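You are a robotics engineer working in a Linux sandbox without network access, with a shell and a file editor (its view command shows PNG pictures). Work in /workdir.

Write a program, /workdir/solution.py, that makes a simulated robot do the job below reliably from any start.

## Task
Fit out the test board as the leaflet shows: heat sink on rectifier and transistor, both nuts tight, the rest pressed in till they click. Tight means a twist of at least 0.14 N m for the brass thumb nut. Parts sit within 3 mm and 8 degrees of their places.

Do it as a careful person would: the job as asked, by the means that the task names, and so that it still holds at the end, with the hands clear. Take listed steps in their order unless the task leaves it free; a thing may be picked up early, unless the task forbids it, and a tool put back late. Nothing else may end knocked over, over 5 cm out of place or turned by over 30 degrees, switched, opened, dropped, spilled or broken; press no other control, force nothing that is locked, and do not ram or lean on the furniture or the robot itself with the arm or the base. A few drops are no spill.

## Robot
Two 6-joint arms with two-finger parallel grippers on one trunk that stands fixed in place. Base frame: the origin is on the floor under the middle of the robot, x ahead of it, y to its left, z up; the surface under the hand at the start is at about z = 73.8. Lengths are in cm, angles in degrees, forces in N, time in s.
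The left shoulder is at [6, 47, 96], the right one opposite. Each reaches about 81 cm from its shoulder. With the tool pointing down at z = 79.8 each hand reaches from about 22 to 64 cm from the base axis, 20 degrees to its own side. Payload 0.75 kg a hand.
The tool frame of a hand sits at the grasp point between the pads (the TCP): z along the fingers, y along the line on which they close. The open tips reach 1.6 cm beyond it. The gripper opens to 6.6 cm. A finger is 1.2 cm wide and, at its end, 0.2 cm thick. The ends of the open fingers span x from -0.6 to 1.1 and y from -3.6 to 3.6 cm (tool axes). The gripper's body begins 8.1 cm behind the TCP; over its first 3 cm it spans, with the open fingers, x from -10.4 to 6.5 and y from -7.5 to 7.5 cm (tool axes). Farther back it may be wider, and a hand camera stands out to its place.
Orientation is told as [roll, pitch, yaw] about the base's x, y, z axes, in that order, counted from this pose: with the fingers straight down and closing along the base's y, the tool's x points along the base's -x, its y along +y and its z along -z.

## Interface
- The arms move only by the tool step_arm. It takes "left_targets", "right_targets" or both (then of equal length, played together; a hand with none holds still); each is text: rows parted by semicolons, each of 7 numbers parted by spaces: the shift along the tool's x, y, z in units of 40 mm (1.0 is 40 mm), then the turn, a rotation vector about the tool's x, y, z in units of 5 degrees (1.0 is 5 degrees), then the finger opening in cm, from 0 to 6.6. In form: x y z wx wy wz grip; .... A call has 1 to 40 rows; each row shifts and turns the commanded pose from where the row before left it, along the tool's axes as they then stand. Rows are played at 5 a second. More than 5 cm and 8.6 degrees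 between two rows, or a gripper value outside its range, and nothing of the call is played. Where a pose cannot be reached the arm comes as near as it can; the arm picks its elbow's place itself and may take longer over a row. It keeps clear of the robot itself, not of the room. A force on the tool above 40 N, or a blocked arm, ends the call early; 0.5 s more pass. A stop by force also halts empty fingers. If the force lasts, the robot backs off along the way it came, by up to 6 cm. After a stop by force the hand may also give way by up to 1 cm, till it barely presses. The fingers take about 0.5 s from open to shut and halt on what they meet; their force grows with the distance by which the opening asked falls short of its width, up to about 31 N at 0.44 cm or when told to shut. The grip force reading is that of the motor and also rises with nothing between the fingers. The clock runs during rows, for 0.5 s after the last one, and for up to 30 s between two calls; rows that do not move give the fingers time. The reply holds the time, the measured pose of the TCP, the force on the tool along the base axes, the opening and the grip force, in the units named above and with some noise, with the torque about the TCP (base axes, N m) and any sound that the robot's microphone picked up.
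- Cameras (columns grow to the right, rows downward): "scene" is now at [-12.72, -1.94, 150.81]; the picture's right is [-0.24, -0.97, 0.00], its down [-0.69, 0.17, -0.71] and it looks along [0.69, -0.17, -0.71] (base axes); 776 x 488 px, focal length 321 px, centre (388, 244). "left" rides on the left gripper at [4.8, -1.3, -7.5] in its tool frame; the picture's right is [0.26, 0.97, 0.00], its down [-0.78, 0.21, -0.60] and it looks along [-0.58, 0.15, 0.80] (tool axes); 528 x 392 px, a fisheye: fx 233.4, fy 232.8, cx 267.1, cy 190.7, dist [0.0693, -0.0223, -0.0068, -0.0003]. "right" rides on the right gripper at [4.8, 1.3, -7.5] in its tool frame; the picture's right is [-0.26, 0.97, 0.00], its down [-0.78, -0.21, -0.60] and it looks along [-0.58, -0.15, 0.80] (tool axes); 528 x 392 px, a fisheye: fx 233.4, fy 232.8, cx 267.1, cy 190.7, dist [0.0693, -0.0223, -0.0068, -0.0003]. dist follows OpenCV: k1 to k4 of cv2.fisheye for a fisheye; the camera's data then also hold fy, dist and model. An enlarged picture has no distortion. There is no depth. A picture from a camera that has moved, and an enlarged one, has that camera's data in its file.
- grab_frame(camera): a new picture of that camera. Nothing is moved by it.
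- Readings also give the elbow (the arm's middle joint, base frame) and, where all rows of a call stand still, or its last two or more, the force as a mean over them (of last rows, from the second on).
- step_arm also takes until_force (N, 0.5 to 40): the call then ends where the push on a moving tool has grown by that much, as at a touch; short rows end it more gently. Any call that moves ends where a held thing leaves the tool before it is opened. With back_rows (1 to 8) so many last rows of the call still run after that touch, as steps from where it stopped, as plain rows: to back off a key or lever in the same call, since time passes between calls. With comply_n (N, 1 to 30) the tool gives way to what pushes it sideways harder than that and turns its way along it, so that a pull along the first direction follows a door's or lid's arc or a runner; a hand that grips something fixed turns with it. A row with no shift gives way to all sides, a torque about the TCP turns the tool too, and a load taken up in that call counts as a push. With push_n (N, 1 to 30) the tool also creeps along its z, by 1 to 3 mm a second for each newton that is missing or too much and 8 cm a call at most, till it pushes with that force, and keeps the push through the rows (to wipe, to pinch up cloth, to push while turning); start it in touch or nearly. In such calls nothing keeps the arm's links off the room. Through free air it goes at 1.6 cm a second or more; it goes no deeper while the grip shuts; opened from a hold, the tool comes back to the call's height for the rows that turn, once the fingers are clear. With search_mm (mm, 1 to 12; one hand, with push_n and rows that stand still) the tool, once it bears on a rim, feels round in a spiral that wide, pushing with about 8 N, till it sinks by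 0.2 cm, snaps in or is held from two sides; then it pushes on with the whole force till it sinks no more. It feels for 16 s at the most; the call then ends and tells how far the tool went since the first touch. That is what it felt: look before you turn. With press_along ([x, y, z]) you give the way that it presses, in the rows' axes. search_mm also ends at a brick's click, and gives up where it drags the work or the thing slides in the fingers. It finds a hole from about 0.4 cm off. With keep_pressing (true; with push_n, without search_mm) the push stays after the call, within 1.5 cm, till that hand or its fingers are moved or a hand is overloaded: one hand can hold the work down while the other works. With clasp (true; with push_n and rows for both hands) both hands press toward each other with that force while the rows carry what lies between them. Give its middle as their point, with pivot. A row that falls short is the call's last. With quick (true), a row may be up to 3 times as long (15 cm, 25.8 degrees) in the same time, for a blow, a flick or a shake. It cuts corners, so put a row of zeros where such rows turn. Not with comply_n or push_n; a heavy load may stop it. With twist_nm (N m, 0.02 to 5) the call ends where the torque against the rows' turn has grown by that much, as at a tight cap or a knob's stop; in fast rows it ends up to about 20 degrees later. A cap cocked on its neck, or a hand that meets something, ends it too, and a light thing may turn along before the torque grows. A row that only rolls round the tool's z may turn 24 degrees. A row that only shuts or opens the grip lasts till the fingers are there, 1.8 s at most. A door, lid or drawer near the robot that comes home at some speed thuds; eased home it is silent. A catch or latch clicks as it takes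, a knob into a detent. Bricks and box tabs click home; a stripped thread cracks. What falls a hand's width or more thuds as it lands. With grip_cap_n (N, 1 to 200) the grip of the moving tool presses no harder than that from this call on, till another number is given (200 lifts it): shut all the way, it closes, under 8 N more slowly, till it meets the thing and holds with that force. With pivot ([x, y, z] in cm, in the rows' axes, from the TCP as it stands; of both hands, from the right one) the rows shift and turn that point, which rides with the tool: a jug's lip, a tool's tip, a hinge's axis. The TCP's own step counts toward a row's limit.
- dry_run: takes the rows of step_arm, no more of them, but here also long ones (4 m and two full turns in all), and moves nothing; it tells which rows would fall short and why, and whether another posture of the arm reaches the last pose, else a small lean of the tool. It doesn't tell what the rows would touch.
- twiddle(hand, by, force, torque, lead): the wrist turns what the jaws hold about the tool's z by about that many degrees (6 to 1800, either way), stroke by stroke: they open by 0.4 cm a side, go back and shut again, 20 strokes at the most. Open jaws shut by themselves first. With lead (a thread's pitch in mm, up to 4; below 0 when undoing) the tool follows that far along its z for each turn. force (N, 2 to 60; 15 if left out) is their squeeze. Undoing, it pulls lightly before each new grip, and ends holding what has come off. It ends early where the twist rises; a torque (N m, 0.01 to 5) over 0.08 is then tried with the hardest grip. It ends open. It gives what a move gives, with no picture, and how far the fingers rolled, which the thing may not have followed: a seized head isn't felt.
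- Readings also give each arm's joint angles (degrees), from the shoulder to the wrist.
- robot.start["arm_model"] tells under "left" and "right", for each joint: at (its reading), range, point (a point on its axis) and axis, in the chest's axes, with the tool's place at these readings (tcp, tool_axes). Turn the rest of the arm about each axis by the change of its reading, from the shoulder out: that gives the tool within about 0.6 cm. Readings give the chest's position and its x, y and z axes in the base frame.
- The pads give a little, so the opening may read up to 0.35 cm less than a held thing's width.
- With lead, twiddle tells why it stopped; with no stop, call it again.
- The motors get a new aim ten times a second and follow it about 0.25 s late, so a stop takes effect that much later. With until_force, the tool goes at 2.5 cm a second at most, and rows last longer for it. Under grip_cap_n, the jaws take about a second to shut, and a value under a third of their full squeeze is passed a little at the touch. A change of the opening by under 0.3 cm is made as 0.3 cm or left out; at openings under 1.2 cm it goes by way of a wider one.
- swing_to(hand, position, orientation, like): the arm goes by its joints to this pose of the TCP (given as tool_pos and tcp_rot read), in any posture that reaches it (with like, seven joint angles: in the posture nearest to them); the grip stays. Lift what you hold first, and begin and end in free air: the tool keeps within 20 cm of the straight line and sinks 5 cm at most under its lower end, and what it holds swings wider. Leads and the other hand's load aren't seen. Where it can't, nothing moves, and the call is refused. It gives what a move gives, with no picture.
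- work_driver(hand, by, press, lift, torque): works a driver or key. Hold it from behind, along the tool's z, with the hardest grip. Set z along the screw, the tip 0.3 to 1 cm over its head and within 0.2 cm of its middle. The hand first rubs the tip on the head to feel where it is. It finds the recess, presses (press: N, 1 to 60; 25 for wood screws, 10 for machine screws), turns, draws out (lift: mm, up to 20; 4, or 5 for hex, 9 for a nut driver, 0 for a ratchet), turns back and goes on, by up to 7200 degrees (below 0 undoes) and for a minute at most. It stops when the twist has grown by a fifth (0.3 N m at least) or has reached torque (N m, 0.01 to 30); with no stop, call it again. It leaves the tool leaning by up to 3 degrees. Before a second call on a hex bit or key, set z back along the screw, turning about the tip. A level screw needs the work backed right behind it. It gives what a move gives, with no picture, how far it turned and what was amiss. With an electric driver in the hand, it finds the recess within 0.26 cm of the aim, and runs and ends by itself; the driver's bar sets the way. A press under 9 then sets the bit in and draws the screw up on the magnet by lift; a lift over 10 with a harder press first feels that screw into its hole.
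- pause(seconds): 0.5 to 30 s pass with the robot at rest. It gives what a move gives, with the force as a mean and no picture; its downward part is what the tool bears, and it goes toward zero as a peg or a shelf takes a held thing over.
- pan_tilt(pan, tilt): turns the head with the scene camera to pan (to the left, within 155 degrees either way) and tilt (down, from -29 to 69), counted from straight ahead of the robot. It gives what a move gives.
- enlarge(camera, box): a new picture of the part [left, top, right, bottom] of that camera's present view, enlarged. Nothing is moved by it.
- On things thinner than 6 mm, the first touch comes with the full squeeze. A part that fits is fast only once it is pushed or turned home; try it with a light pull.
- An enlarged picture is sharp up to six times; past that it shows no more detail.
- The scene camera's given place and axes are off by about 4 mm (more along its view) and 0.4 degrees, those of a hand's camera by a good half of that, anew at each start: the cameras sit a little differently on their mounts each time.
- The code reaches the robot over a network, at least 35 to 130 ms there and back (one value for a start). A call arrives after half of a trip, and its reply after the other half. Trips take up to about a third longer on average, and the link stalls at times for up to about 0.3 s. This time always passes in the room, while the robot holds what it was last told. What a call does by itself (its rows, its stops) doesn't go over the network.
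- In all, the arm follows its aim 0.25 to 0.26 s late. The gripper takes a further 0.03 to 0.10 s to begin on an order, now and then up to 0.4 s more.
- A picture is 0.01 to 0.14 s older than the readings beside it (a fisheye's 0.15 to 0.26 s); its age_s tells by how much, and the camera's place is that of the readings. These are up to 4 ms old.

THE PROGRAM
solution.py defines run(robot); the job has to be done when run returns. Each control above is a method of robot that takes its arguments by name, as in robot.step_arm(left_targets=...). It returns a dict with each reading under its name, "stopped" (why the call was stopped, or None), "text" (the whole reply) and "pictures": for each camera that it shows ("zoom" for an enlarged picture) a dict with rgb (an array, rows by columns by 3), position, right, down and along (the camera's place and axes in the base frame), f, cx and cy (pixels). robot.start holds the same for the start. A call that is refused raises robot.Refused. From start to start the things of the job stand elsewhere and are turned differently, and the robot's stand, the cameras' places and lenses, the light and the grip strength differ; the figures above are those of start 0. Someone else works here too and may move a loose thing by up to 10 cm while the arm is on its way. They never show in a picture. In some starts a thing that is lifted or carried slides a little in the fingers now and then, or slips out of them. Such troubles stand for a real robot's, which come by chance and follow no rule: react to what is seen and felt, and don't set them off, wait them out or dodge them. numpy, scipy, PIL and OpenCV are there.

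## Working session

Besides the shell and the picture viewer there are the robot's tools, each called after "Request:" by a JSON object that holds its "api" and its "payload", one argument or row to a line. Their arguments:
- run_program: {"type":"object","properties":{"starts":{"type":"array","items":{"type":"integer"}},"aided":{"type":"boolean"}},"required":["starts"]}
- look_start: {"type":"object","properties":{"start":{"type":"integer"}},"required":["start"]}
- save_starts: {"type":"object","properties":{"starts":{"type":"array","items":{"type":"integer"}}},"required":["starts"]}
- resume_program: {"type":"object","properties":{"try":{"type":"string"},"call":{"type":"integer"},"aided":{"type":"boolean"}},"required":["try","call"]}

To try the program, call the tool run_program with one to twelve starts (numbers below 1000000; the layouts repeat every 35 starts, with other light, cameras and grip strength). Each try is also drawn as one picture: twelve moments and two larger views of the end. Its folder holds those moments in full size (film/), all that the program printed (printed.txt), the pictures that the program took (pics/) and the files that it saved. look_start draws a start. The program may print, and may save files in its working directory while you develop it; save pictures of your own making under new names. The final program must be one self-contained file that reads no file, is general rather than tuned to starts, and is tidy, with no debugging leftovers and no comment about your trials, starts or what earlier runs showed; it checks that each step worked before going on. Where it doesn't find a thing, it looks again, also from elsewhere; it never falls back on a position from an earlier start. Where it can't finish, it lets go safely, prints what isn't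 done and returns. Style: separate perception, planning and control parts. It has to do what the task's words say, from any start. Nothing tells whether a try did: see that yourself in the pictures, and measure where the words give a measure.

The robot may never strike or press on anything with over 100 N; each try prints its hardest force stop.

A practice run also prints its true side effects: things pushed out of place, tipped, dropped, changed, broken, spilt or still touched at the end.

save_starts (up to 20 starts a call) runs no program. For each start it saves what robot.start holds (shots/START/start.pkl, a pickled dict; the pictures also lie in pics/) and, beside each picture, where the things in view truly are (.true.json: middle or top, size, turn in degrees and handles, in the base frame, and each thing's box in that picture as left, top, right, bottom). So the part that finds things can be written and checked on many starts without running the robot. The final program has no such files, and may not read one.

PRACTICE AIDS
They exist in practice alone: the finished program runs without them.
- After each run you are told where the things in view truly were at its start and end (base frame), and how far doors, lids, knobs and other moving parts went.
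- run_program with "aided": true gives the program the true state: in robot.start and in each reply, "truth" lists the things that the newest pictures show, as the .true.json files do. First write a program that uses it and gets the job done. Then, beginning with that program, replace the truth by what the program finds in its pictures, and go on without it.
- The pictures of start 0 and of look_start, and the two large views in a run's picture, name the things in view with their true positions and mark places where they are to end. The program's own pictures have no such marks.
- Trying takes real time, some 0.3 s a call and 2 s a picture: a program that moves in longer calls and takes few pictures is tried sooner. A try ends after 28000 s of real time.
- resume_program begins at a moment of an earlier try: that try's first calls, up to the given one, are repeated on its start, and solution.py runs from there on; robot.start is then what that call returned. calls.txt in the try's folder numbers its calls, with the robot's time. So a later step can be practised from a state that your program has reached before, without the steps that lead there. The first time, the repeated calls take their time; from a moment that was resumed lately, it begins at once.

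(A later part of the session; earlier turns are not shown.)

Request:
{"api": "run_program", "payload": {
  "starts": [1401,1402,1403,1404,1405,1406],
  "aided": true
}}

```text
start 1401: the program ran to its end; ended at 4058 s after 1285 calls; force stops 0; side effects: none; picture: runs/056_start1401/film.png
truly, at the start (base frame, cm): bridge rectifier middle [44.0, -16.9, 74.4], turned 145.0 degrees; power transistor middle [33.4, 8.9, 74.4], turned -89.0 degrees; long heat sink middle [38.3, 3.1, 75.0], turned -91.0 degrees; choke coil middle [41.5, -9.3, 74.7], turned -67.0 degrees; black box capacitor middle [39.6, -28.9, 74.6], turned -67.0 degrees; black box capacitor middle [41.7, 23.7, 74.6], turned 173.0 degrees; grey box capacitor middle [43.3, -22.8, 74.9], turned -157.0 degrees; small transformer middle [47.5, -45.4, 74.8], turned 101.0 degrees; yellow box capacitor middle [50.4, 13.8, 74.4], turned 61.0 degrees; plug-in relay middle [53.8, -39.1, 74.7], turned -82.0 degrees; blue can capacitor middle [56.2, 17.7, 74.6], turned 75.0 degrees; blue can capacitor middle [54.9, -19.1, 74.6], turned -172.0 degrees; purple can capacitor middle [39.2, 14.2, 74.4], turned 157.0 degrees; fuse carrier middle [36.8, -21.7, 74.4], turned -7.0 degrees; control card middle [50.9, -34.3, 74.2], turned -2.0 degrees; round buzzer middle [48.5, -30.0, 74.5], turned 154.0 degrees
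truly, at the end (base frame, cm): bridge rectifier middle [59.3, 5.6, 76.2], turned -180.0 degrees; power transistor middle [59.3, 1.1, 76.2], turned -90.0 degrees; long heat sink middle [37.5, 8.1, 75.0], turned -143.0 degrees; choke coil middle [41.5, -9.3, 74.7], turned -67.0 degrees; black box capacitor middle [39.6, -28.9, 74.6], turned -67.0 degrees; black box capacitor middle [41.7, 23.7, 74.6], turned 173.0 degrees; grey box capacitor middle [43.3, -22.8, 74.9], turned -157.0 degrees; small transformer middle [47.5, -45.4, 74.8], turned 101.0 degrees; yellow box capacitor middle [50.4, 13.8, 74.4], turned 61.0 degrees; plug-in relay middle [53.8, -39.1, 74.7], turned -82.0 degrees; blue can capacitor middle [56.2, 17.7, 74.6], turned 75.0 degrees; blue can capacitor middle [54.9, -19.1, 74.6], turned -172.0 degrees; purple can capacitor middle [39.2, 14.2, 74.4], turned 157.0 degrees; fuse carrier middle [36.8, -21.7, 74.4], turned -7.0 degrees; control card middle [50.9, -34.3, 74.2], turned -2.0 degrees; round buzzer middle [48.5, -30.0, 74.5], turned 154.0 degrees
DROP transistor | DROP rectifier | DROP heat sink | DROP heat sink | DROP heat sink | DROP heat sink | the heat sink keeps lying wrong | the heat sink keeps lying wrong | the heat sink keeps lying wrong | the heat sink keeps lying wrong | the heat sink keeps lying wrong | the heat sink keeps lying wrong | the heat sink isn't where it was seen | the heat sink keeps lying wrong | the heat sink isn't where it was seen | end

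start 1402: the program ran to its end; ended at 4127 s after 1284 calls; force stops 0; side effects: none; picture: runs/056_start1402/film.png
truly, at the start (base frame, cm): bridge rectifier middle [53.3, -15.2, 74.4], turned -22.0 degrees; power transistor middle [56.1, 18.7, 74.4], turned 55.0 degrees; long heat sink middle [43.4, 1.7, 75.0], turned -92.0 degrees; choke coil middle [46.9, -29.6, 74.7], turned 81.0 degrees; black box capacitor middle [45.0, -9.3, 74.6], turned -147.0 degrees; black box capacitor middle [50.1, 19.1, 74.6], turned -174.0 degrees; grey box capacitor middle [39.4, -20.2, 74.9], turned 69.0 degrees; small transformer middle [55.9, -40.9, 74.8], turned 51.0 degrees; yellow box capacitor middle [47.7, 12.7, 74.4], turned 16.0 degrees; plug-in relay middle [62.1, -18.6, 74.8], turned -44.0 degrees; blue can capacitor middle [44.7, 19.9, 74.6], turned 113.0 degrees; blue can capacitor middle [51.5, -46.5, 74.3], turned -150.0 degrees; purple can capacitor middle [44.9, 25.1, 74.4], turned 133.0 degrees; fuse carrier middle [44.0, -37.8, 74.4], turned 123.0 degrees; control card middle [48.6, -22.4, 74.2], turned -1.0 degrees; brass thumb nut middle [40.2, 21.2, 74.4], turned -153.0 degrees
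truly, at the end (base frame, cm): bridge rectifier middle [64.3, 5.6, 76.2], turned 0.0 degrees; power transistor middle [64.3, 1.2, 76.2], turned 90.0 degrees; long heat sink middle [42.9, 4.4, 75.0], turned -143.0 degrees; choke coil middle [46.9, -29.6, 74.7], turned 81.0 degrees; black box capacitor middle [45.0, -9.3, 74.6], turned -147.0 degrees; black box capacitor middle [50.1, 19.3, 74.6], turned -172.0 degrees; grey box capacitor middle [39.4, -20.2, 74.9], turned 69.0 degrees; small transformer middle [55.9, -40.9, 74.8], turned 51.0 degrees; yellow box capacitor middle [47.7, 12.7, 74.4], turned 16.0 degrees; plug-in relay middle [62.1, -18.6, 74.8], turned -44.0 degrees; blue can capacitor middle [44.7, 19.9, 74.6], turned 113.0 degrees; blue can capacitor middle [51.5, -46.5, 74.3], turned -150.0 degrees; purple can capacitor middle [44.9, 25.1, 74.4], turned 133.0 degrees; fuse carrier middle [44.0, -37.8, 74.4], turned 123.0 degrees; control card middle [48.6, -22.4, 74.2], turned -1.0 degrees; round buzzer middle [56.5, -33.5, 74.5], turned 24.0 degrees
DROP transistor | the fingers closed to 0.0 cm on the transistor | DROP rectifier | DROP heat sink | DROP heat sink | the heat sink keeps lying wrong | the heat sink keeps lying wrong | the heat sink keeps lying wrong | the heat sink keeps lying wrong | the heat sink isn't where it was seen | the heat sink isn't where it was seen | the heat sink keeps lying wrong | the heat sink keeps lying wrong | the heat sink keeps lying wrong | no heat sink is found | end

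start 1403: the program ran to its end; ended at 1025 s after 378 calls; force stops 0; side effects: none; picture: runs/056_start1403/film.png
truly, at the start (base frame, cm): bridge rectifier middle [46.6, -24.2, 74.4], turned 81.0 degrees; power transistor middle [45.9, 34.0, 74.4], turned -15.0 degrees; long heat sink middle [39.1, 10.0, 75.0], turned -87.0 degrees; choke coil middle [55.1, -12.3, 74.7], turned -55.0 degrees; black box capacitor middle [49.6, -4.0, 74.6], turned -28.0 degrees; black box capacitor middle [39.8, 30.7, 74.6], turned -126.0 degrees; grey box capacitor middle [56.5, -25.1, 74.8], turned -2.0 degrees; small transformer middle [56.9, -4.4, 75.1], turned 98.0 degrees; yellow box capacitor middle [34.2, 8.7, 74.4], turned 114.0 degrees; plug-in relay middle [42.8, -8.5, 74.8], turned -18.0 degrees; blue can capacitor middle [41.9, -0.3, 74.6], turned -12.0 degrees; blue can capacitor middle [40.1, -19.1, 74.6], turned 110.0 degrees; purple can capacitor middle [35.0, 23.8, 74.4], turned -38.0 degrees; fuse carrier middle [33.4, -5.5, 74.4], turned 76.0 degrees; control card middle [47.4, -14.7, 74.2], turned 13.0 degrees; round buzzer middle [57.3, -17.7, 74.4], turned -84.0 degrees
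truly, at the end (base frame, cm): bridge rectifier middle [59.3, 15.6, 76.2], turned 180.0 degrees; power transistor middle [59.3, 11.2, 76.2], turned 90.0 degrees; long heat sink middle [59.3, 13.2, 78.0], turned 90.0 degrees; choke coil middle [55.1, -12.3, 74.7], turned -55.0 degrees; black box capacitor middle [49.6, -4.0, 74.6], turned -28.0 degrees; black box capacitor middle [39.8, 30.7, 74.6], turned -126.0 degrees; grey box capacitor middle [56.5, -25.1, 74.8], turned -2.0 degrees; small transformer middle [56.9, -4.4, 75.1], turned 98.0 degrees; yellow box capacitor middle [34.2, 8.7, 74.4], turned 114.0 degrees; plug-in relay middle [42.8, -8.5, 74.8], turned -18.0 degrees; blue can capacitor middle [41.9, -0.3, 74.6], turned -12.0 degrees; blue can capacitor middle [40.1, -19.1, 74.6], turned 110.0 degrees; purple can capacitor middle [35.0, 23.8, 74.4], turned -38.0 degrees; fuse carrier middle [33.4, -5.5, 74.4], turned 76.0 degrees; control card middle [47.4, -14.7, 74.2], turned 13.0 degrees; brass thumb nut middle [40.0, 23.8, 74.4], turned 77.0 degrees
DROP rectifier | DROP transistor | DROP heat sink | DROP heat sink | DROP heat sink | DROP heat sink | the left arm stopped: stopped in row 7 (left hand): the held | DROP heat sink | end

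start 1404: the program ran to its end; ended at 3219 s after 1083 calls; force stops 0; side effects: none; picture: runs/056_start1404/film.png
truly, at the start (base frame, cm): bridge rectifier middle [53.4, -21.8, 74.4], turned -138.0 degrees; power transistor middle [49.4, 30.9, 74.4], turned -62.0 degrees; long heat sink middle [41.6, 2.1, 75.0], turned -85.0 degrees; choke coil middle [54.6, -28.6, 74.7], turned -17.0 degrees; black box capacitor middle [39.8, -32.5, 74.6], turned 48.0 degrees; black box capacitor middle [42.5, 32.8, 74.6], turned 69.0 degrees; grey box capacitor middle [49.8, -15.2, 74.9], turned 178.0 degrees; small transformer middle [54.8, -34.7, 74.8], turned 165.0 degrees; yellow box capacitor middle [37.2, 11.9, 74.4], turned 26.0 degrees; plug-in relay middle [40.9, -12.7, 74.8], turned -96.0 degrees; blue can capacitor middle [40.6, -8.8, 74.6], turned -110.0 degrees; blue can capacitor middle [35.6, -7.0, 74.6], turned 52.0 degrees; purple can capacitor middle [38.1, 27.2, 74.4], turned -14.0 degrees; fuse carrier middle [45.0, -22.5, 74.4], turned -170.0 degrees; control card middle [46.0, -33.8, 74.1], turned 108.0 degrees; round buzzer middle [44.6, -10.0, 74.5], turned -96.0 degrees
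truly, at the end (base frame, cm): 
DROP transistor | DROP rectifier | DROP heat sink | DROP heat sink | DROP heat sink | DROP heat sink | DROP heat sink | the heat sink keeps lying wrong | the heat sink keeps lying wrong | the heat sink keeps lying wrong | the heat sink keeps lying wrong | the heat sink keeps lying wrong | the heat sink isn't where it was seen | the heat sink keeps lying wrong | the heat sink isn't where it was seen | end

start 1405: the program ran to its end; ended at 1033 s after 350 calls; force stops 0; side effects: none; picture: runs/056_start1405/film.png
truly, at the start (base frame, cm): bridge rectifier middle [24.1, -13.5, 74.4], turned -30.0 degrees; power transistor middle [36.0, 14.8, 74.4], turned -96.0 degrees; long heat sink middle [27.9, -2.0, 75.0], turned 48.0 degrees; choke coil middle [30.3, -31.6, 74.7], turned 165.0 degrees; black box capacitor middle [31.0, -23.7, 74.6], turned -122.0 degrees; black box capacitor middle [29.1, 24.7, 74.6], turned 100.0 degrees; grey box capacitor middle [24.6, -33.2, 74.9], turned 129.0 degrees; small transformer middle [33.4, -44.5, 74.8], turned -2.0 degrees; yellow box capacitor middle [41.1, 15.4, 74.4], turned 78.0 degrees; plug-in relay middle [43.6, -19.1, 74.8], turned -103.0 degrees; blue can capacitor middle [36.5, 25.0, 74.6], turned -171.0 degrees; blue can capacitor middle [46.0, -36.8, 74.4], turned 48.0 degrees; purple can capacitor middle [31.8, 17.6, 74.4], turned -34.0 degrees; fuse carrier middle [28.4, -43.8, 74.1], turned -121.0 degrees; control card middle [31.2, -11.3, 74.2], turned 32.0 degrees; round buzzer middle [36.0, -38.7, 74.4], turned -15.0 degrees
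truly, at the end (base frame, cm): bridge rectifier middle [49.3, 5.6, 76.2], turned 180.0 degrees; power transistor middle [49.3, 1.2, 76.2], turned 90.0 degrees; long heat sink middle [49.3, 3.1, 78.0], turned -90.0 degrees; choke coil middle [30.3, -31.6, 74.7], turned 165.0 degrees; black box capacitor middle [31.0, -23.7, 74.6], turned -122.0 degrees; black box capacitor middle [29.1, 24.7, 74.6], turned 100.0 degrees; grey box capacitor middle [24.6, -33.2, 74.9], turned 129.0 degrees; small transformer middle [33.4, -44.5, 74.8], turned -2.0 degrees; yellow box capacitor middle [41.1, 15.4, 74.4], turned 78.0 degrees; plug-in relay middle [43.6, -19.1, 74.8], turned -103.0 degrees; blue can capacitor middle [36.4, 25.1, 74.6], turned 99.0 degrees; blue can capacitor middle [46.0, -36.8, 74.4], turned 48.0 degrees; purple can capacitor middle [35.4, 22.9, 74.4], turned -124.0 degrees; fuse carrier middle [28.4, -43.8, 74.1], turned -121.0 degrees; control card middle [31.2, -11.0, 74.2], turned 33.0 degrees; round buzzer middle [36.0, -38.7, 74.4], turned -15.0 degrees
DROP rectifier | DROP transistor | DROP heat sink | DROP heat sink | DROP heat sink | DROP heat sink | DROP heat sink | end

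start 1406: the program ran to its end; ended at 900 s after 336 calls; force stops 0; side effects: none; picture: runs/056_start1406/film.png
truly, at the start (base frame, cm): bridge rectifier middle [38.6, -25.3, 74.4], turned -2.0 degrees; power transistor middle [49.9, 29.3, 74.4], turned -48.0 degrees; long heat sink middle [39.6, 4.4, 75.0], turned -73.0 degrees; choke coil middle [52.1, -32.7, 74.7], turned 106.0 degrees; black box capacitor middle [44.1, -21.4, 74.6], turned 152.0 degrees; black box capacitor middle [33.8, 22.7, 74.6], turned -45.0 degrees; grey box capacitor middle [37.1, -10.0, 74.9], turned -160.0 degrees; small transformer middle [43.6, -10.8, 75.1], turned -86.0 degrees; yellow box capacitor middle [40.5, 15.3, 74.4], turned -149.0 degrees; plug-in relay middle [42.5, -5.6, 74.8], turned 37.0 degrees; blue can capacitor middle [43.8, 27.7, 74.6], turned 139.0 degrees; blue can capacitor middle [40.0, -39.8, 74.3], turned 131.0 degrees; purple can capacitor middle [48.8, 17.9, 74.4], turned -92.0 degrees; fuse carrier middle [33.6, -20.3, 74.4], turned -44.0 degrees; control card middle [57.2, -17.0, 74.2], turned 77.0 degrees; round buzzer middle [54.7, -39.2, 74.2], turned 23.0 degrees
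truly, at the end (base frame, cm): bridge rectifier middle [59.3, 10.6, 76.2], turned -180.0 degrees; power transistor middle [59.3, 6.2, 76.2], turned -90.0 degrees; long heat sink middle [59.2, 8.3, 78.0], turned -90.0 degrees; choke coil middle [52.1, -32.7, 74.7], turned 106.0 degrees; black box capacitor middle [44.1, -21.4, 74.6], turned 152.0 degrees; black box capacitor middle [33.8, 22.7, 74.6], turned -45.0 degrees; grey box capacitor middle [37.1, -10.0, 74.9], turned -160.0 degrees; small transformer middle [43.6, -10.8, 75.1], turned -86.0 degrees; yellow box capacitor middle [40.5, 15.3, 74.4], turned -149.0 degrees; plug-in relay middle [42.5, -5.6, 74.8], turned 37.0 degrees; blue can capacitor middle [43.8, 27.7, 74.6], turned 139.0 degrees; blue can capacitor middle [40.0, -39.8, 74.3], turned 131.0 degrees; purple can capacitor middle [48.8, 17.9, 74.4], turned -92.0 degrees; fuse carrier middle [33.6, -20.3, 74.4], turned -44.0 degrees; control card middle [57.2, -17.0, 74.2], turned 77.0 degrees; round buzzer middle [54.7, -39.2, 74.2], turned 23.0 degrees
DROP transistor | DROP rectifier | DROP heat sink | DROP heat sink | DROP heat sink | DROP heat sink | DROP heat sink | end
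```

```bash
cd /workdir && cp final.py solution.py; cat /tmp/b7.txt; for s in 1401 1402 1404; do echo "=== $s"; n=$(grep -n "DROP heat sink \[" runs/056_start$s/log.txt | tail -1 | cut -d: -f1); tail -n +$n runs/056_start$s/log.txt | grep -E "DROP heat|INSPECTED|plan |put down|MISHAP|drag|examine|in hand" | head -26 | cut -c1-150; done; grep -h "CHECKPOINT" runs/056_start1401/log.txt | tail -1
```

```text
yellow capacitor 34 0.68 0.11
buzzer 34 0.55 0.05
black capacitor 68 0.56 0.06
transformer 34 0.61 0.06
blue can 68 0.44 0.03
relay 34 0.6 0.11
purple can 34 0.3 0.08
grey capacitor 34 0.73 0.09
choke 34 0.51 0.17
fuse carrier 34 0.44 0.11
control card 34 0.38 0.14
=== 1401
299 MISHAP DROP heat sink ['advance', 'bring', 'lay', 'set_in', 'feel_way_in', 'carry']
315 examine heat sink merit 0.67 sup 0.74 sure 9.0 [-0.12 -0.04  0.14] back 0.00 
318 examine heat sink merit 0.65 sup 0.75 sure 9.0 [0.03 0.14 0.01] back 0.74 
318 INSPECTED heat sink [-0.55  0.02  0.08] tilt 179 true 180 z 75.0
321 examine heat sink merit 0.67 sup 0.72 sure 9.0 [-0.08 -0.06 -0.19] back 0.76 
323 drag [-0.96 -2.31  0.00] [ 0.09 -0.10  0.05 -0.30 -0.22  0.12] true [-21.00   0.10  -3.01] yaw -107 tilt 180
324 dragged [-0.39 -1.82  0.07  0.36 -0.07  0.44] true [-21.00  -0.10  -2.91] yaw -107 tilt 180
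328 examine heat sink merit 0.61 sup 0.78 sure 9.0 [0.50 0.93 0.09] back 0.00 
330 examine heat sink merit 0.92 sup 0.97 sure 9.0 [ 0.13  0.04 -0.01] back 0.68 
330 INSPECTED heat sink [-0.49 -0.01 -0.02] tilt 179 true 180 z 75.0
332 examine heat sink merit 0.68 sup 0.72 sure 9.0 [-0.20  0.05  0.05] back 0.83 
334 drag [-0.96 -2.31  0.00] [ 0.05 -0.19 -0.08 -0.25 -0.22 -0.07] true [-21.00  -0.10  -3.01] yaw -107 tilt 180
335 dragged [-0.23 -2.05 -0.07 -0.03 -0.61  0.43] true [-21.00  -0.20  -3.01] yaw -107 tilt 180
339 examine heat sink merit 0.58 sup 0.77 sure 9.0 [ 0.59  0.91 -0.03] back 0.00 
341 examine heat sink merit 0.94 sup 0.97 sure 9.0 [ 0.11  0.08 -0.17] back 0.78 
341 INSPECTED heat sink [-0.51 -0.12 -0.16] tilt 179 true 180 z 75.0
343 examine heat sink merit 0.67 sup 0.71 sure 9.0 [-0.14  0.06  0.18] back 0.84 
345 drag [-1.52  1.98  0.00] [ 0.08 -0.18 -0.09 -0.14 -0.32 -0.15] true [-21.00  -0.20  -3.01] yaw -107 tilt 180
346 dragged [-1.60  1.53 -0.07 -0.56 -0.64 -0.14] true [-21.20   0.00  -2.91] yaw -108 tilt 179
350 examine heat sink merit 0.63 sup 0.78 sure 9.0 [ 0.62 -0.83  0.05] back 0.00 
354 examine heat sink merit 0.53 sup 0.70 sure 9.0 [ 0.05  0.30 -0.10] back 0.74 
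357 examine heat sink merit 0.68 sup 0.72 sure 9.0 [-0.13 -0.12 -0.05] back 0.74 
359 drag [-0.96 -2.31  0.00] [ 0.11  0.01 -0.07 -0.26 -0.21 -0.09] true [-21.20   0.00  -3.01] yaw -108 tilt 180
360 dragged [-0.27 -1.96 -0.05 -0.30 -0.70  0.34] true [-21.20  -0.20  -3.01] yaw -108 tilt 180
364 examine heat sink merit 0.56 sup 0.78 sure 9.0 [ 0.56  0.92 -0.05] back 0.00 
366 examine heat sink merit 0.83 sup 0.85 sure 9.0 [ 0.11 -0.07 -0.08] back 0.68 
=== 1402
322 MISHAP DROP heat sink ['advance', 'bring', 'lay', 'set_in', 'feel_way_in', 'carry']
338 examine heat sink merit 0.71 sup 0.79 sure 9.0 [-0.10 -0.15 -0.00] back 0.00 
341 examine heat sink merit 0.54 sup 0.69 sure 9.0 [-0.00  0.09 -0.03] back 0.79 
341 INSPECTED heat sink [0.65 0.21 0.03] tilt 180 true 180 z 75.0
345 examine heat sink merit 0.63 sup 0.67 sure 9.0 [ 0.06 -0.10  0.00] back 0.74 
347 drag [-2.48  0.33  0.00] [ 0.11 -0.14 -0.03 -0.20 -0.31 -0.28] true [-20.30  -2.70  -3.01] yaw -123 tilt 180
348 dragged [-2.01  0.51 -0.06 -0.00 -0.41  0.29] true [-20.40  -2.70  -3.01] yaw -122 tilt 180
352 examine heat sink merit 0.64 sup 0.80 sure 9.0 [ 1.10 -0.18 -0.11] back 0.00 
354 examine heat sink merit 0.61 sup 0.67 sure 9.0 [0.08 0.02 0.13] back 0.90 
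356 drag [-1.98  1.52  0.00] [ 0.06 -0.02 -0.05 -0.12 -0.05 -0.05] true [-20.40  -2.70  -3.01] yaw -122 tilt 180
357 dragged [-1.63  1.48 -0.07 -0.22 -0.25  0.13] true [-20.40  -2.70  -3.01] yaw -122 tilt 180
361 examine heat sink merit 0.91 sup 0.95 sure 9.0 [ 0.89 -0.72 -0.13] back 0.00 
361 INSPECTED heat sink [ 0.68  0.23 -0.12] tilt 180 true 180 z 75.0
363 examine heat sink merit 0.67 sup 0.72 sure 9.0 [ 0.01 -0.05  0.17] back 0.88 
365 drag [-1.98  1.52  0.00] [ 0.09 -0.07 -0.04 -0.19 -0.25 -0.00] true [-20.40  -2.70  -3.01] yaw -122 tilt 180
366 dragged [-1.68  1.47 -0.06 -0.35 -0.53  0.18] true [-20.50  -2.60  -3.01] yaw -122 tilt 180
370 examine heat sink merit 0.93 sup 0.96 sure 9.0 [ 0.86 -0.67 -0.13] back 0.00 
370 INSPECTED heat sink [ 0.67  0.20 -0.10] tilt 178 true 180 z 75.0
372 examine heat sink merit 0.65 sup 0.70 sure 9.0 [ 0.06 -0.02  0.13] back 0.90 
374 drag [-1.52  1.98  0.00] [ 0.04 -0.03 -0.06 -0.21 -0.13 -0.08] true [-20.50  -2.60  -3.01] yaw -122 tilt 180
375 dragged [-1.45  1.85 -0.04 -0.37 -0.38 -0.11] true [-20.70  -2.40  -3.01] yaw -123 tilt 180
379 examine heat sink merit 0.93 sup 0.96 sure 9.0 [ 0.53 -0.80 -0.12] back 0.00 
379 INSPECTED heat sink [ 0.71  0.18 -0.09] tilt 178 true 180 z 75.0
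382 examine heat sink merit 0.62 sup 0.67 sure 9.0 [-0.03 -0.03 -0.07] back 0.95 
384 drag [-1.52  1.98  0.00] [ 0.06 -0.09  0.16 -0.26 -0.29 -0.14] true [-20.70  -2.40  -3.01] yaw -123 tilt 180
385 dragged [-1.56  1.86  0.14 -0.21 -0.29 -0.42] true [-20.80  -2.20  -3.01] yaw -123 tilt 180
=== 1404
300 MISHAP DROP heat sink ['advance', 'bring', 'lay', 'set_in', 'feel_way_in', 'carry']
316 examine heat sink merit 0.65 sup 0.72 sure 9.0 [ 0.02 -0.01  0.13] back 0.00 
319 examine heat sink merit 0.85 sup 0.93 sure 9.0 [-0.07 -0.13 -0.15] back 0.72 
319 INSPECTED heat sink [-0.61  0.93 -0.10] tilt 180 true 180 z 75.0
323 examine heat sink merit 0.72 sup 0.78 sure 9.0 [-0.05 -0.05  0.11] back 0.77 
325 drag [-1.52 -1.98  0.00] [ 0.05 -0.06 -0.02 -0.18 -0.30 -0.11] true [-18.60  -2.70  -3.01] yaw -101 tilt 180
326 dragged [-0.82 -1.50  0.01  0.40 -0.67  0.53] true [-18.60  -2.80  -3.01] yaw -101 tilt 180
330 examine heat sink merit 0.39 sup 0.60 sure 9.0 [0.50 0.96 0.58] back 0.00 
332 examine heat sink merit 0.68 sup 0.86 sure 9.0 [ 0.22 -0.14 -0.56] back 0.83 
332 INSPECTED heat sink [-0.69  0.80 -0.04] tilt 179 true 180 z 75.0
334 examine heat sink merit 0.71 sup 0.76 sure 9.0 [-0.09  0.02  0.04] back 0.84 
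336 drag [-1.52 -1.98  0.00] [ 0.03 -0.02 -0.06 -0.17 -0.13  0.32] true [-18.60  -2.80  -3.01] yaw -101 tilt 180
337 dragged [-0.85 -1.53 -0.05  0.42 -0.43  0.97] true [-18.70  -2.90  -3.01] yaw -101 tilt 180
341 examine heat sink merit 0.59 sup 0.70 sure 9.0 [ 0.97  0.83 -0.12] back 0.00 
343 examine heat sink merit 0.74 sup 0.87 sure 9.0 [ 0.04 -0.05 -0.06] back 0.85 
343 INSPECTED heat sink [-0.52  0.73 -0.03] tilt 180 true 180 z 75.0
345 examine heat sink merit 0.72 sup 0.76 sure 9.0 [-0.08  0.04  0.01] back 0.86 
347 drag [-1.52 -1.98  0.00] [-0.04 -0.02  0.02  0.08  0.02 -0.18] true [-18.70  -2.90  -3.01] yaw -101 tilt 180
348 dragged [-0.92 -1.40  0.07  0.67 -0.24  0.52] true [-18.80  -3.10  -3.01] yaw -101 tilt 180
352 examine heat sink merit 0.62 sup 0.71 sure 9.0 [ 0.80  0.85 -0.04] back 0.00 
354 examine heat sink merit 0.69 sup 0.86 sure 9.0 [-0.01 -0.02 -0.02] back 0.81 
354 INSPECTED heat sink [-0.55  0.83 -0.01] tilt 180 true 180 z 75.0
356 examine heat sink merit 0.71 sup 0.77 sure 9.0 [-0.04 -0.05  0.01] back 0.83 
358 drag [-1.52 -1.98  0.00] [ 0.09 -0.08 -0.01  0.11  0.11  0.18] true [-18.80  -3.10  -3.01] yaw -100 tilt 180
359 dragged [-0.73 -1.54  0.00  0.43  0.13  1.26] true [-18.80  -3.20  -3.01] yaw -100 tilt 180
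363 examine heat sink merit 0.60 sup 0.71 sure 9.0 [ 0.82  0.93 -0.08] back 0.00 
1285 CHECKPOINT clock 4058 cpu 1304 ['trans', 'recti']
```

```bash
cd /workdir && ls && ls src dev && wc -l src/* solution.py && cmp solution.py final.py && cmp solution.py runs/054_start32/solution.py && echo same
```

```text
__pycache__
dev
final.py
old
pics
runs
shots
solution.py
src
src_040
src_042
src_044
src_045
src_047
src_050
src_053
start0
dev:
al.sh
b1.py
b2.py
b3.py
b4.py
b5.py
b6.py
b7.py
base0.py
bfit.pkl
board.pkl
cans.pkl
crop.py
devarm.py
dims.py
e1.py
e10.py
e11.py
e12.py
e13.py
e14.py
e2.py
e3.py
e4.py
e5.py
e6.py
e7.py
e8.py
e9.py
ed.py
endpics.py
f1.pkl
f1.py
f2.py
f3.py
final.sh
harness.py
lg.sh
lib.py
mk.sh
mont.py
n1.py
n10.py
n11.py
n2.py
n3.py
n4.py
n5.py
n6.py
n7.py
n8.py
n9.py
ns.py
obs.pkl
ov.py
ovs.py
partfits.pkl
pf_choke.pkl
pf_contr.pkl
pf_heat .pkl
pf_trans.pkl
pv.py
q1.py
q2.py
q3.py
q4.py
q5.py
q6.py
q7.py
r1.py
r2.py
r3.py
r4.py
r5.py
r6.py
r7.py
r8.py
r9.py
recal.py
rig0.pkl
rig12.pkl
rig5.pkl
rp.py
s1.py
s2.py
s3.py
s4.py
s5.py
s6.py
seq.py
st.sh
t1.py
t2.py
t3.py
t4.py
t5.py
t6.py
t7.py
t8.py
t9.py
u1.py
u2.py
u3.py
u4.py
u5.py
u6.py
u7.py
u8.py
v1.py
w1.py
w2.py
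w3.py
w4.py
walls.py
x1.py
x2.py
x3.py
x4.py
x5.py
x6.py
x7.py
x8.py
x9.py
y1.py
y2.py
y3.py
y4.py
y5.py
y6.py
z1.py
z2.py
z3.py
z4.py
z5.py
z6.py
z7.py
z8.py

src:
a_geom.py
b_shape.py
c_models.py
d_view.py
e_kin.py
f_rig.py
g_find.py
g_scene.py
h_plan.py
j_arm.py
k_skills.py
m_job.py
    96 src/a_geom.py
   114 src/b_shape.py
   335 src/c_models.py
   198 src/d_view.py
   117 src/e_kin.py
   121 src/f_rig.py
   277 src/g_find.py
   354 src/g_scene.py
   460 src/h_plan.py
   158 src/j_arm.py
   481 src/k_skills.py
   165 src/m_job.py
  2788 solution.py
  5664 total
same
```

```bash
cd /workdir && cat src/c_models.py
```

```text
# =============================================================================================
# Models: the gripper, the parts and the board
# =============================================================================================

TIP = np.array([0.28, 0.0, 1.6])
TIP_HALF_WIDTH = 0.44
FULL_OPENING = 6.6
CAMERA_PLACES = {"left": (4.77, -1.27, -7.5), "right": (4.77, 1.27, -7.5)}


def prism(sections):
    """Solid through rectangles, each given as (z, x from, x to, y from, y to)."""
    return Solid([(x, y, z) for z, x0, x1, y0, y1 in sections for x in (x0, x1) for y in (y0, y1)])


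def finger(side):
    """A shut finger in the tool frame: blade, knuckle and carriage."""
    end, waist = (1.6, -0.16, 0.72, 0.0, 0.18), (-4.1, -2.4, 2.0, 0.5, 2.4)
    pieces = ([end, waist], [waist, (-5.2, -2.9, 3.1, 0.6, 2.6), (-6.5, -2.9, 3.1, 0.7, 2.6)],
              [(-6.5, -2.1, 2.1, 0.7, 2.6), (-8.3, -2.1, 2.1, 0.7, 2.6)])
    return [prism([(z, x0, x1, side * y0, side * y1) for z, x0, x1, y0, y1 in piece]) for piece in pieces]


FINGERS = {side: finger(side) for side in (-1, 1)}
PALM = [prism([(-8.1, -2.2, 2.2, -7.6, 7.6), (-11.0, -2.2, 2.2, -7.6, 7.6)]),
        prism([(-11.0, -3.0, 3.0, -3.0, 3.0), (-23.0, -3.0, 3.0, -3.0, 3.0)]),
        prism([(-9.5, -10.4, -5.0, -2.4, 2.4), (-11.7, -11.3, -2.0, -2.4, 2.4), (-14.0, -8.5, -2.0, -2.4, 2.4)])]
LENS = prism([(-7.0, 4.6, 5.8, -2.3, 2.3), (-8.2, 2.0, 6.6, -2.6, 2.6), (-9.4, 2.0, 6.0, -2.6, 2.6)])

BLACK, GREY, BROWN = (45, 45, 45), (180, 180, 180), (150, 80, 45)
BRASS, ORANGE, YELLOW = (200, 140, 25), (240, 145, 45), (250, 215, 50)
PURPLE, BLUE, TEAL, RED = (136, 65, 180), (55, 110, 210), (50, 180, 178), (230, 65, 55)
SPOTS = np.array(list(itertools.product((-0.62, 0.0, 0.62), repeat=3)))


class Kind:
    """A kind of part, with its origin in the middle of its foot, z up and x along its length.

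    folds tells how many turns about z leave it the same (0: any). Each grip gives the point midway
    between two spots that can be pinched, the way from there to one of them, how much it is shunned and,
    unless the spots are flat, the direction in which they are straight. telltale is a shape that shows only
    if the part is the other way up.
    """

    def __init__(self, name, size, solids, folds, grips, drawn=None, lines=(), telltale=None):
        self.name, self.size, self.solids, self.folds = name, np.array(size, float), solids, folds
        self.telltale = telltale
        self.shape = Shape(drawn or solids, lines, 0.2 if drawn else 0.12)
        self.coarse = Shape(drawn or solids, lines, 0.45 if drawn else 0.25)
        self.colour = max(solids, key=lambda solid: (solid.colour != BLACK, solid.hull.volume)).colour
        self.lid = name.endswith("can")
        self.with_lid = Shape(solids, ring_lines(0.8 * size[0], UP * size[2])) if self.lid else self.shape
        self.marked = len(solids) == 1
        self.bleed = {BLACK: 0.2, GREY: 0.0}.get(self.colour, 0.7)
        self.spots = [solid.middle + (solid.corners.max(0) - solid.middle) * SPOTS for solid in solids]
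        self.corners = np.vstack([solid.corners for solid in solids])
        self.middle, self.span = UP * size[2] / 2, norm(size)
        self.grips = grips + [(self.middle, self.middle, 0.8)]
        count = folds or 24
        self.alike = np.array([pose(turn("z", 360 * i / count)) for i in range(count)])
        self.upended = pose(turn("x", 180), 2 * self.middle)

    def nearest_like(self, T, other):
        """Of the poses that look the same as T, the one turned most like another."""
        relative = T[:3, :3].T @ other[:3, :3]
        angle = math.degrees(math.atan2(relative[1, 0] - relative[0, 1], relative[0, 0] + relative[1, 1]))
        step = 360 / self.folds if self.folds else 1e-3
        return T @ pose(turn("z", round(angle / step) * step))

    def levelled(self, T):
        """A round part's pose spun about its axis till its x is level."""
        return T if self.folds else T @ pose(turn("z", math.degrees(math.atan2(-T[2, 0], T[2, 1]))))

    def coloured_spots(self, eye):
        """Colour of each solid, with those spots inside it that no solid of another colour hides."""
        for solid, spots in zip(self.solids, self.spots):
            for other in self.solids:
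                if other.colour != solid.colour:
                    spots = spots[~other.hides(spots, eye)]
            yield solid.colour, spots


def ring_lines(diameter, at):
    """A circle that shows on a level face."""
    ring = circle(diameter, 16)
    return [(a + at, b + at, unit(UP - 0.17 * unit(a + b)), unit(UP + 0.17 * unit(a + b)), PLAIN)
            for a, b in zip(ring, np.roll(ring, -1, 0))]


def hole_lines(diameter, at):
    rim = circle(diameter, 12)
    return [(a + at, b + at, UP, -unit(a + b), PLAIN) for a, b in zip(rim, np.roll(rim, -1, 0))]


def heat_sink():
    plate = block((13.4, 3.6, 0.44), UP * 0.22, GREY)
    fins = [block((5.2, 0.2, 2.06), (0, y, 1.47), GREY) for y in np.linspace(-1.7, 1.7, 8)]
    holes = hole_lines(0.68, (-5.6, 0, 0.44)) + hole_lines(0.68, (5.6, 0, 0.44))
    return Kind("heat sink", (13.4, 3.6, 2.5), [plate, block((5.2, 3.6, 2.06), UP * 1.47, GREY)], 2,
                box_grips(1.3, 5.2, 3.6), [plate] + fins, holes)


def box_grips(height, length, width, cost=0.0):
    """Grips on a box's faces, and on opposite upright edges."""
    at, x, y = UP * height, length / 2, width / 2
    return [(at, (x, 0, 0), cost), (at, (0, y, 0), cost), (at, (x - 0.03, y - 0.03, 0), cost + 1.4, UP),
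            (at, (x - 0.03, 0.03 - y, 0), cost + 1.4, UP)]


def box_kind(name, size, colour, height, folds=2, more_grips=()):
    return Kind(name, size, [block(size, UP * size[2] / 2, colour, 0.08)], folds,
                box_grips(height, *size[:2]) + list(more_grips))


def flat_kind(name, size, colour, folds):
    """A low box that needs no push, so it may also be held high up and near one side."""
    x, y = size[0] / 2, size[1] / 2
    higher = [grip for height in (0.92, 1.04, 1.14) for grip in box_grips(height, *size[:2], height - 0.8)]
    aside = [grip for k in (-1, 1) for inset, cost in ((0.55, 0.5), (0.3, 1.0))
             for grip in (((0, k * (y - inset), 1.1), (x, 0, 0), cost), ((k * (x - inset), 0, 1.1), (0, y, 0), cost))]
    return box_kind(name, size, colour, 0.8, folds, higher + aside)


def can_kind(name, diameter, height, colour, grip_height):
    return Kind(name, (diameter, diameter, height), [drum(diameter, height, UP * height / 2, colour, radius=0.05)], 0,
                [(UP * grip_height, (diameter / 2, 0, 0), 0.0, UP)])


KINDS = {kind.name: kind for kind in (
    flat_kind("rectifier", (2.8, 2.8, 1.2), BROWN, 4),
    flat_kind("transistor", (3.6, 2.4, 1.2), BLACK, 2),
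    heat_sink(),
    Kind("nut", (2.1, 2.1, 1.2), [drum(2.08, 0.85, UP * 0.775, BRASS), drum(1.3, 0.4, UP * 0.2, BRASS)], 0,
         [(UP * 0.78, (1.05, 0, 0), 0.0, UP), (UP * 0.98, (1.05, 0, 0), 0.6, UP)],
         telltale=Shape([drum(1.3, 0.35, UP * 1.375, BRASS)])),
    Kind("transformer", (2.4, 2.2, 2.6), [block((2.4, 2.2, 0.8), UP * 0.4, BLACK, 0.05),
                                          block((2.44, 0.84, 1.8), UP * 1.7, BLACK, 0.03),
                                          block((1.68, 2.2, 1.56), UP * 1.6, ORANGE, 0.3)], 2,
         [(UP * 1.6, (1.2, 0, 0), 0.0), (UP * 1.55, (0, 1.1, 0), 0.1)]),
    box_kind("grey capacitor", (3.6, 2.2, 3.0), GREY, 1.7),
    box_kind("black capacitor", (3.6, 1.6, 2.6), BLACK, 1.55),
    Kind("choke", (3.2, 2.0, 3.8), [block((3.2, 2.0, 0.8), UP * 0.4, BLACK, 0.1),
                                    drum(2.8, 1.42, UP * 2.3, ORANGE, "y", 0.15)], 2,
         [(UP * 2.3, (1.5, 0, 0), 0.1, np.eye(3)[1]), (UP * 3.0, (0, 0.75, 0), 0.3)]
         + [(UP * 2.3, (1.47, y, 0), 1.6, np.zeros(3)) for y in (-0.72, 0.72)]),
    can_kind("purple can", 1.25, 2.1, PURPLE, 1.3),
    can_kind("blue can", 1.6, 2.6, BLUE, 1.5),
    box_kind("relay", (2.1, 1.7, 2.0), TEAL, 1.3),
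    box_kind("yellow capacitor", (2.6, 1.3, 2.1), YELLOW, 1.3),
    can_kind("buzzer", 1.5, 1.5, BLACK, 1.05),
    Kind("control card", (4.4, 1.0, 3.4), [block((4.4, 1.0, 0.79), UP * 0.395, BLUE),
                                           block((4.4, 0.19, 2.6), UP * 2.09, BLUE),
                                           block((2.2, 0.2, 0.9), (0, -0.195, 2.06), BLACK),
                                           block((2.2, 0.2, 0.9), (0, 0.195, 2.06), BLACK)], 2,
         [(UP * 1.25, (2.2, 0, 0), 0.0), (UP * 2.1, (0, 0.295, 0), 0.6), (UP * 0.5, (2.2, 0, 0), 0.7)]),
    box_kind("fuse carrier", (3.0, 1.2, 1.8), RED, 1.2),
)}

# What the leaflet shows: the number of the step, the kind of part, its place on the board, and how it is fixed.
LAID, SCREWED, CLICKED = "laid", "screwed", "clicked"
LEAFLET = (
    (2, "rectifier", (-5.4, 6.0, 0.0), LAID),
    (2, "transistor", (-1.0, 6.0, 0.0), LAID),
    (3, "heat sink", (-3.0, 6.0, 1.2), LAID),
    (4, "nut", (-8.6, 6.0, 1.6), SCREWED),
    (4, "nut", (2.6, 6.0, 1.6), SCREWED),
    (5, "choke", (8.0, 6.0, 0.0), CLICKED),
    (5, "transformer", (8.2, 1.2, 0.0), CLICKED),
    (5, "grey capacitor", (3.0, 1.2, 0.0), CLICKED),
    (5, "black capacitor", (-2.4, 1.2, 0.0), CLICKED),
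    (5, "black capacitor", (-7.6, 1.2, 0.0), CLICKED),
    (6, "purple can", (8.4, -2.8, 0.0), CLICKED),
    (6, "blue can", (4.7, -2.8, 0.0), CLICKED),
    (6, "blue can", (1.0, -2.8, 0.0), CLICKED),
    (6, "relay", (-3.4, -2.8, 0.0), CLICKED),
    (6, "yellow capacitor", (-8.0, -2.8, 0.0), CLICKED),
    (7, "buzzer", (6.0, -6.2, 0.0), CLICKED),
    (7, "control card", (-1.0, -6.2, 0.0), CLICKED),
    (7, "fuse carrier", (-7.6, -6.2, 0.0), CLICKED),
)
TABLE_HEIGHT, FLOOR_GUESS = 73.8, 73.72
BOARD_HEIGHT = 75.56
BOARD_FRAME = (23.6, 19.1)
WALL, STUD_DIAMETER, STUD_HEIGHT = 0.32, 0.5, 2.6
PITCH, FLUTES, FIRST_THREAD = 0.08, 16, 0.53


class Place:
    """Where a part belongs, in the board's frame: x to the right, y to the back, z up from its face."""

    def __init__(self, step, name, at, fixing):
        self.step, self.kind, self.at, self.fixing = step, KINDS[name], np.array(at), fixing
        self.pose = pose(None, at)
        self.wall_height = 0.0 if at[2] else 0.36 if fixing == LAID else 0.59
        self.entry = self.wall_height or STUD_HEIGHT - at[2]

    def ways_to_leave(self):
        """The poses in which the part may be let go there, each with how much it is shunned.

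        A part that is only laid in its socket drops into line from a small turn, or with one end still raised.
        """
        if self.fixing == LAID and self.wall_height:
            half = self.kind.size[0] / 2
            return [(pose(turn("z", yaw) @ turn("y", roll), self.at + UP * half * abs(math.radians(roll))),
                     0.5 * abs(yaw) + 0.3 * abs(roll)) for yaw in (0, -1.5, 1.5) for roll in (0, -3, 3, -5.5, 5.5)]
        return [(shifted(self.pose, UP * FIRST_THREAD * (self.fixing == SCREWED)), 0.0)]

    def ways_to_sit(self, like):
        """The part's seated pose that is turned most like another, and then those in which it isn't right down."""
        seated = self.kind.nearest_like(self.pose, like)
        ways = [seated] + [shifted(seated, UP * FIRST_THREAD)] * (self.fixing == SCREWED)
        for side in np.vstack([np.eye(3)[:2], -np.eye(3)[:2]]) if self.wall_height else ():
            length = np.abs(side) @ self.kind.size
            ways += turned(shifted(seated, 0.25 * side), self.at - side * length / 2, np.cross(side, UP),
                           [math.degrees(self.wall_height / length)])
        return ways

    def rim(self, out, height):
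        """Corners of the part's outline, widened by out, at a height over the board."""
        size = self.kind.size
        if self.kind.folds == 0:
            corners = circle(size[0] + 2 * out, 24)
        else:
            corners = np.array([[-1, -1, 0], [1, -1, 0], [1, 1, 0], [-1, 1, 0]]) * (size / 2 + out)
        return corners + self.at + UP * height

    def wall_lines(self):
        """Outer top edges of the socket's white wall."""
        corners = self.rim(WALL, self.wall_height)
        return [(a, b, UP, unit(np.cross(b - a, UP)), GRADED) for a, b in zip(corners, np.roll(corners, -1, 0))]

    def wall(self):
        return Solid(np.vstack([self.rim(WALL, 0.0), self.rim(WALL, self.wall_height)]))


PLACES = list(itertools.starmap(Place, LEAFLET))
SOCKETS = [place for place in PLACES if place.wall_height]
BOARD_SHAPE = Shape([], [line for place in SOCKETS for line in place.wall_lines()], 0.2)


class Part:
    """A part and its pose when last seen, with the close views of it there and how sure it is which end is its top."""

    def __init__(self, kind, T, sureness=0.0):
        self.kind, self.pose, self.sureness = kind, T, sureness
        self.views, self.support, self.leaning = [], 0.0, False
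        self.place = None

    @property
    def well_known(self):
        """Whether one view fitted very well or two agreed, and it is clear which end is its top."""
        return len(self.views) > (self.support < 0.85) and self.sureness >= 0.9

    def sits_at(self, T, highest):
        miss = difference(self.kind.nearest_like(self.pose, T), T)
        return norm(miss[:2]) < 0.3 and -0.3 < miss[2] < highest and norm(miss[3:]) < 6

    @property
    def centre(self):
        return apply(self.pose, self.kind.middle)

    @property
    def corners(self):
        return apply(self.pose, self.kind.corners)


def standing(kind, rot):
    """The pose of a part, turned so, that touches a level top at z = 0 with its middle over the origin."""
    middle = rot @ kind.middle
    return pose(rot, (-middle[0], -middle[1], -(kind.corners @ rot[2]).min()))


def usual(kind, rest):
    """Whether a way to rest is upright or about the lowest."""
    return rest[2, 2] > 0.9 or rest[2, 2] > -0.9 and apply(rest - RESTS[kind][0], kind.middle)[2] < 0.06


def steady(kind, rest):
    """Whether a part that stands so has a foot wide enough for its height."""
    corners = apply(rest, kind.corners)
    return np.ptp(corners[corners[:, 2] < 0.12, :2], axis=0).min() > 0.54 * apply(rest, kind.middle)[2]


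def resting_poses(kind):
    """The ways a part can rest steadily on a level top, lowest first."""
    hull = Solid(kind.corners)
    ways = {}
    for down in (-UP, (0, 1, 0), (0, -1, 0), UP, (1, 0, 0), (-1, 0, 0)):
        towards = hull.planes[:, :3] @ down
        facing = hull.planes[towards > 0.9]
        normal = facing[np.argmax((facing[:, :3] @ kind.middle + facing[:, 3]) / (facing[:, :3] @ down)), :3]
        normal = np.array(down, float) if kind.folds == 0 else normal
        if any(angle_between(T[:3, :3] @ normal, other) < 10 for other in ways for T in kind.alike):
            continue
        ways[tuple(normal)] = standing(kind, Rotation.align_vectors([-UP], [normal])[0].as_matrix())
    return sorted((T for T in ways.values() if steady(kind, T)), key=lambda T: round(apply(T, kind.middle)[2], 1))


def ways_to_lie(kind):
    """Resting poses at all headings, without those that would look the same, and whether each is a usual one."""
    count = 12 * math.ceil(norm(kind.size[:2]) / 1.9)
    ways = {}
    for rest, heading in itertools.product(RESTS[kind], np.arange(count) * 360 / count):
        T = pose(turn("z", heading)) @ rest
        looks = [np.r_[corners.mean(0), np.cov(corners.T).ravel(), (corners[:, :2] ** 4).mean() * (kind.folds > 0)]
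                 for corners in (apply(T, solid.corners) for solid in kind.solids)]
        ways.setdefault(tuple(np.round(np.ravel(looks) + 1e-6, 3)), (T, usual(kind, rest)))
    return list(ways.values())


def laid_flat(kind, T):
    """A pose turned about the part's middle into the nearest way to rest on a level top."""
    T = kind.levelled(T)
    up = max(((rest @ alike)[2, :3] for rest in RESTS[kind] for alike in kind.alike), key=lambda up: up @ T[2, :3])
    rot = Rotation.align_vectors([UP], [T[:3, :3] @ up])[0].as_matrix() @ T[:3, :3]
    return pose(rot, apply(T, kind.middle) - rot @ kind.middle)


RESTS = {kind: resting_poses(kind) for kind in KINDS.values()}
WAYS_TO_LIE = {kind: ways_to_lie(kind) for kind in KINDS.values()}
STUDS = [place.at * (1, 1, 0) for place in PLACES if place.fixing == SCREWED]
BOARD_BODIES = ([block((*BOARD_FRAME, 2.0), -UP)] + [place.wall() for place in SOCKETS]
                + [drum(STUD_DIAMETER, STUD_HEIGHT, at + UP * STUD_HEIGHT / 2) for at in STUDS])
MAT_SPOTS = np.array([(x, y, TABLE_HEIGHT - BOARD_HEIGHT)
                      for x in np.arange(-18, 18.1, 0.5) for y in np.arange(-15, -1, 0.5)
                      if abs(x) > 13 and y > -9 or abs(x) < 15 and y < -11])
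DECK_FRONT, DECK_HEIGHT = 18.6, 85.2
PEDESTAL_FRONT, PEDESTAL_SIDE, PEDESTAL_HEIGHT = 15.0, 37.0, 92.0
TABLE_FRONT, TABLE_LEFT = -21.0, 29.0
BAG_RIM = np.array([(17.0, 13.0), (19.0, 7.1), (24.5, 5.4), (33.0, 4.6), (42.5, 4.8), (51.0, 6.6), (57.5, 13.0)])
BAG = [Solid([(x, y + back, TABLE_HEIGHT - BOARD_HEIGHT + z) for x, y in BAG_RIM for z in (0.0, height)])
       for back, height in ((0.0, 3.0), (1.5, 4.2), (3.5, 5.5))]
CLUTTER_BEHIND, CLUTTER_SLOPE, CLUTTER_HEIGHT = 12.5, 1.7, 104.0
```

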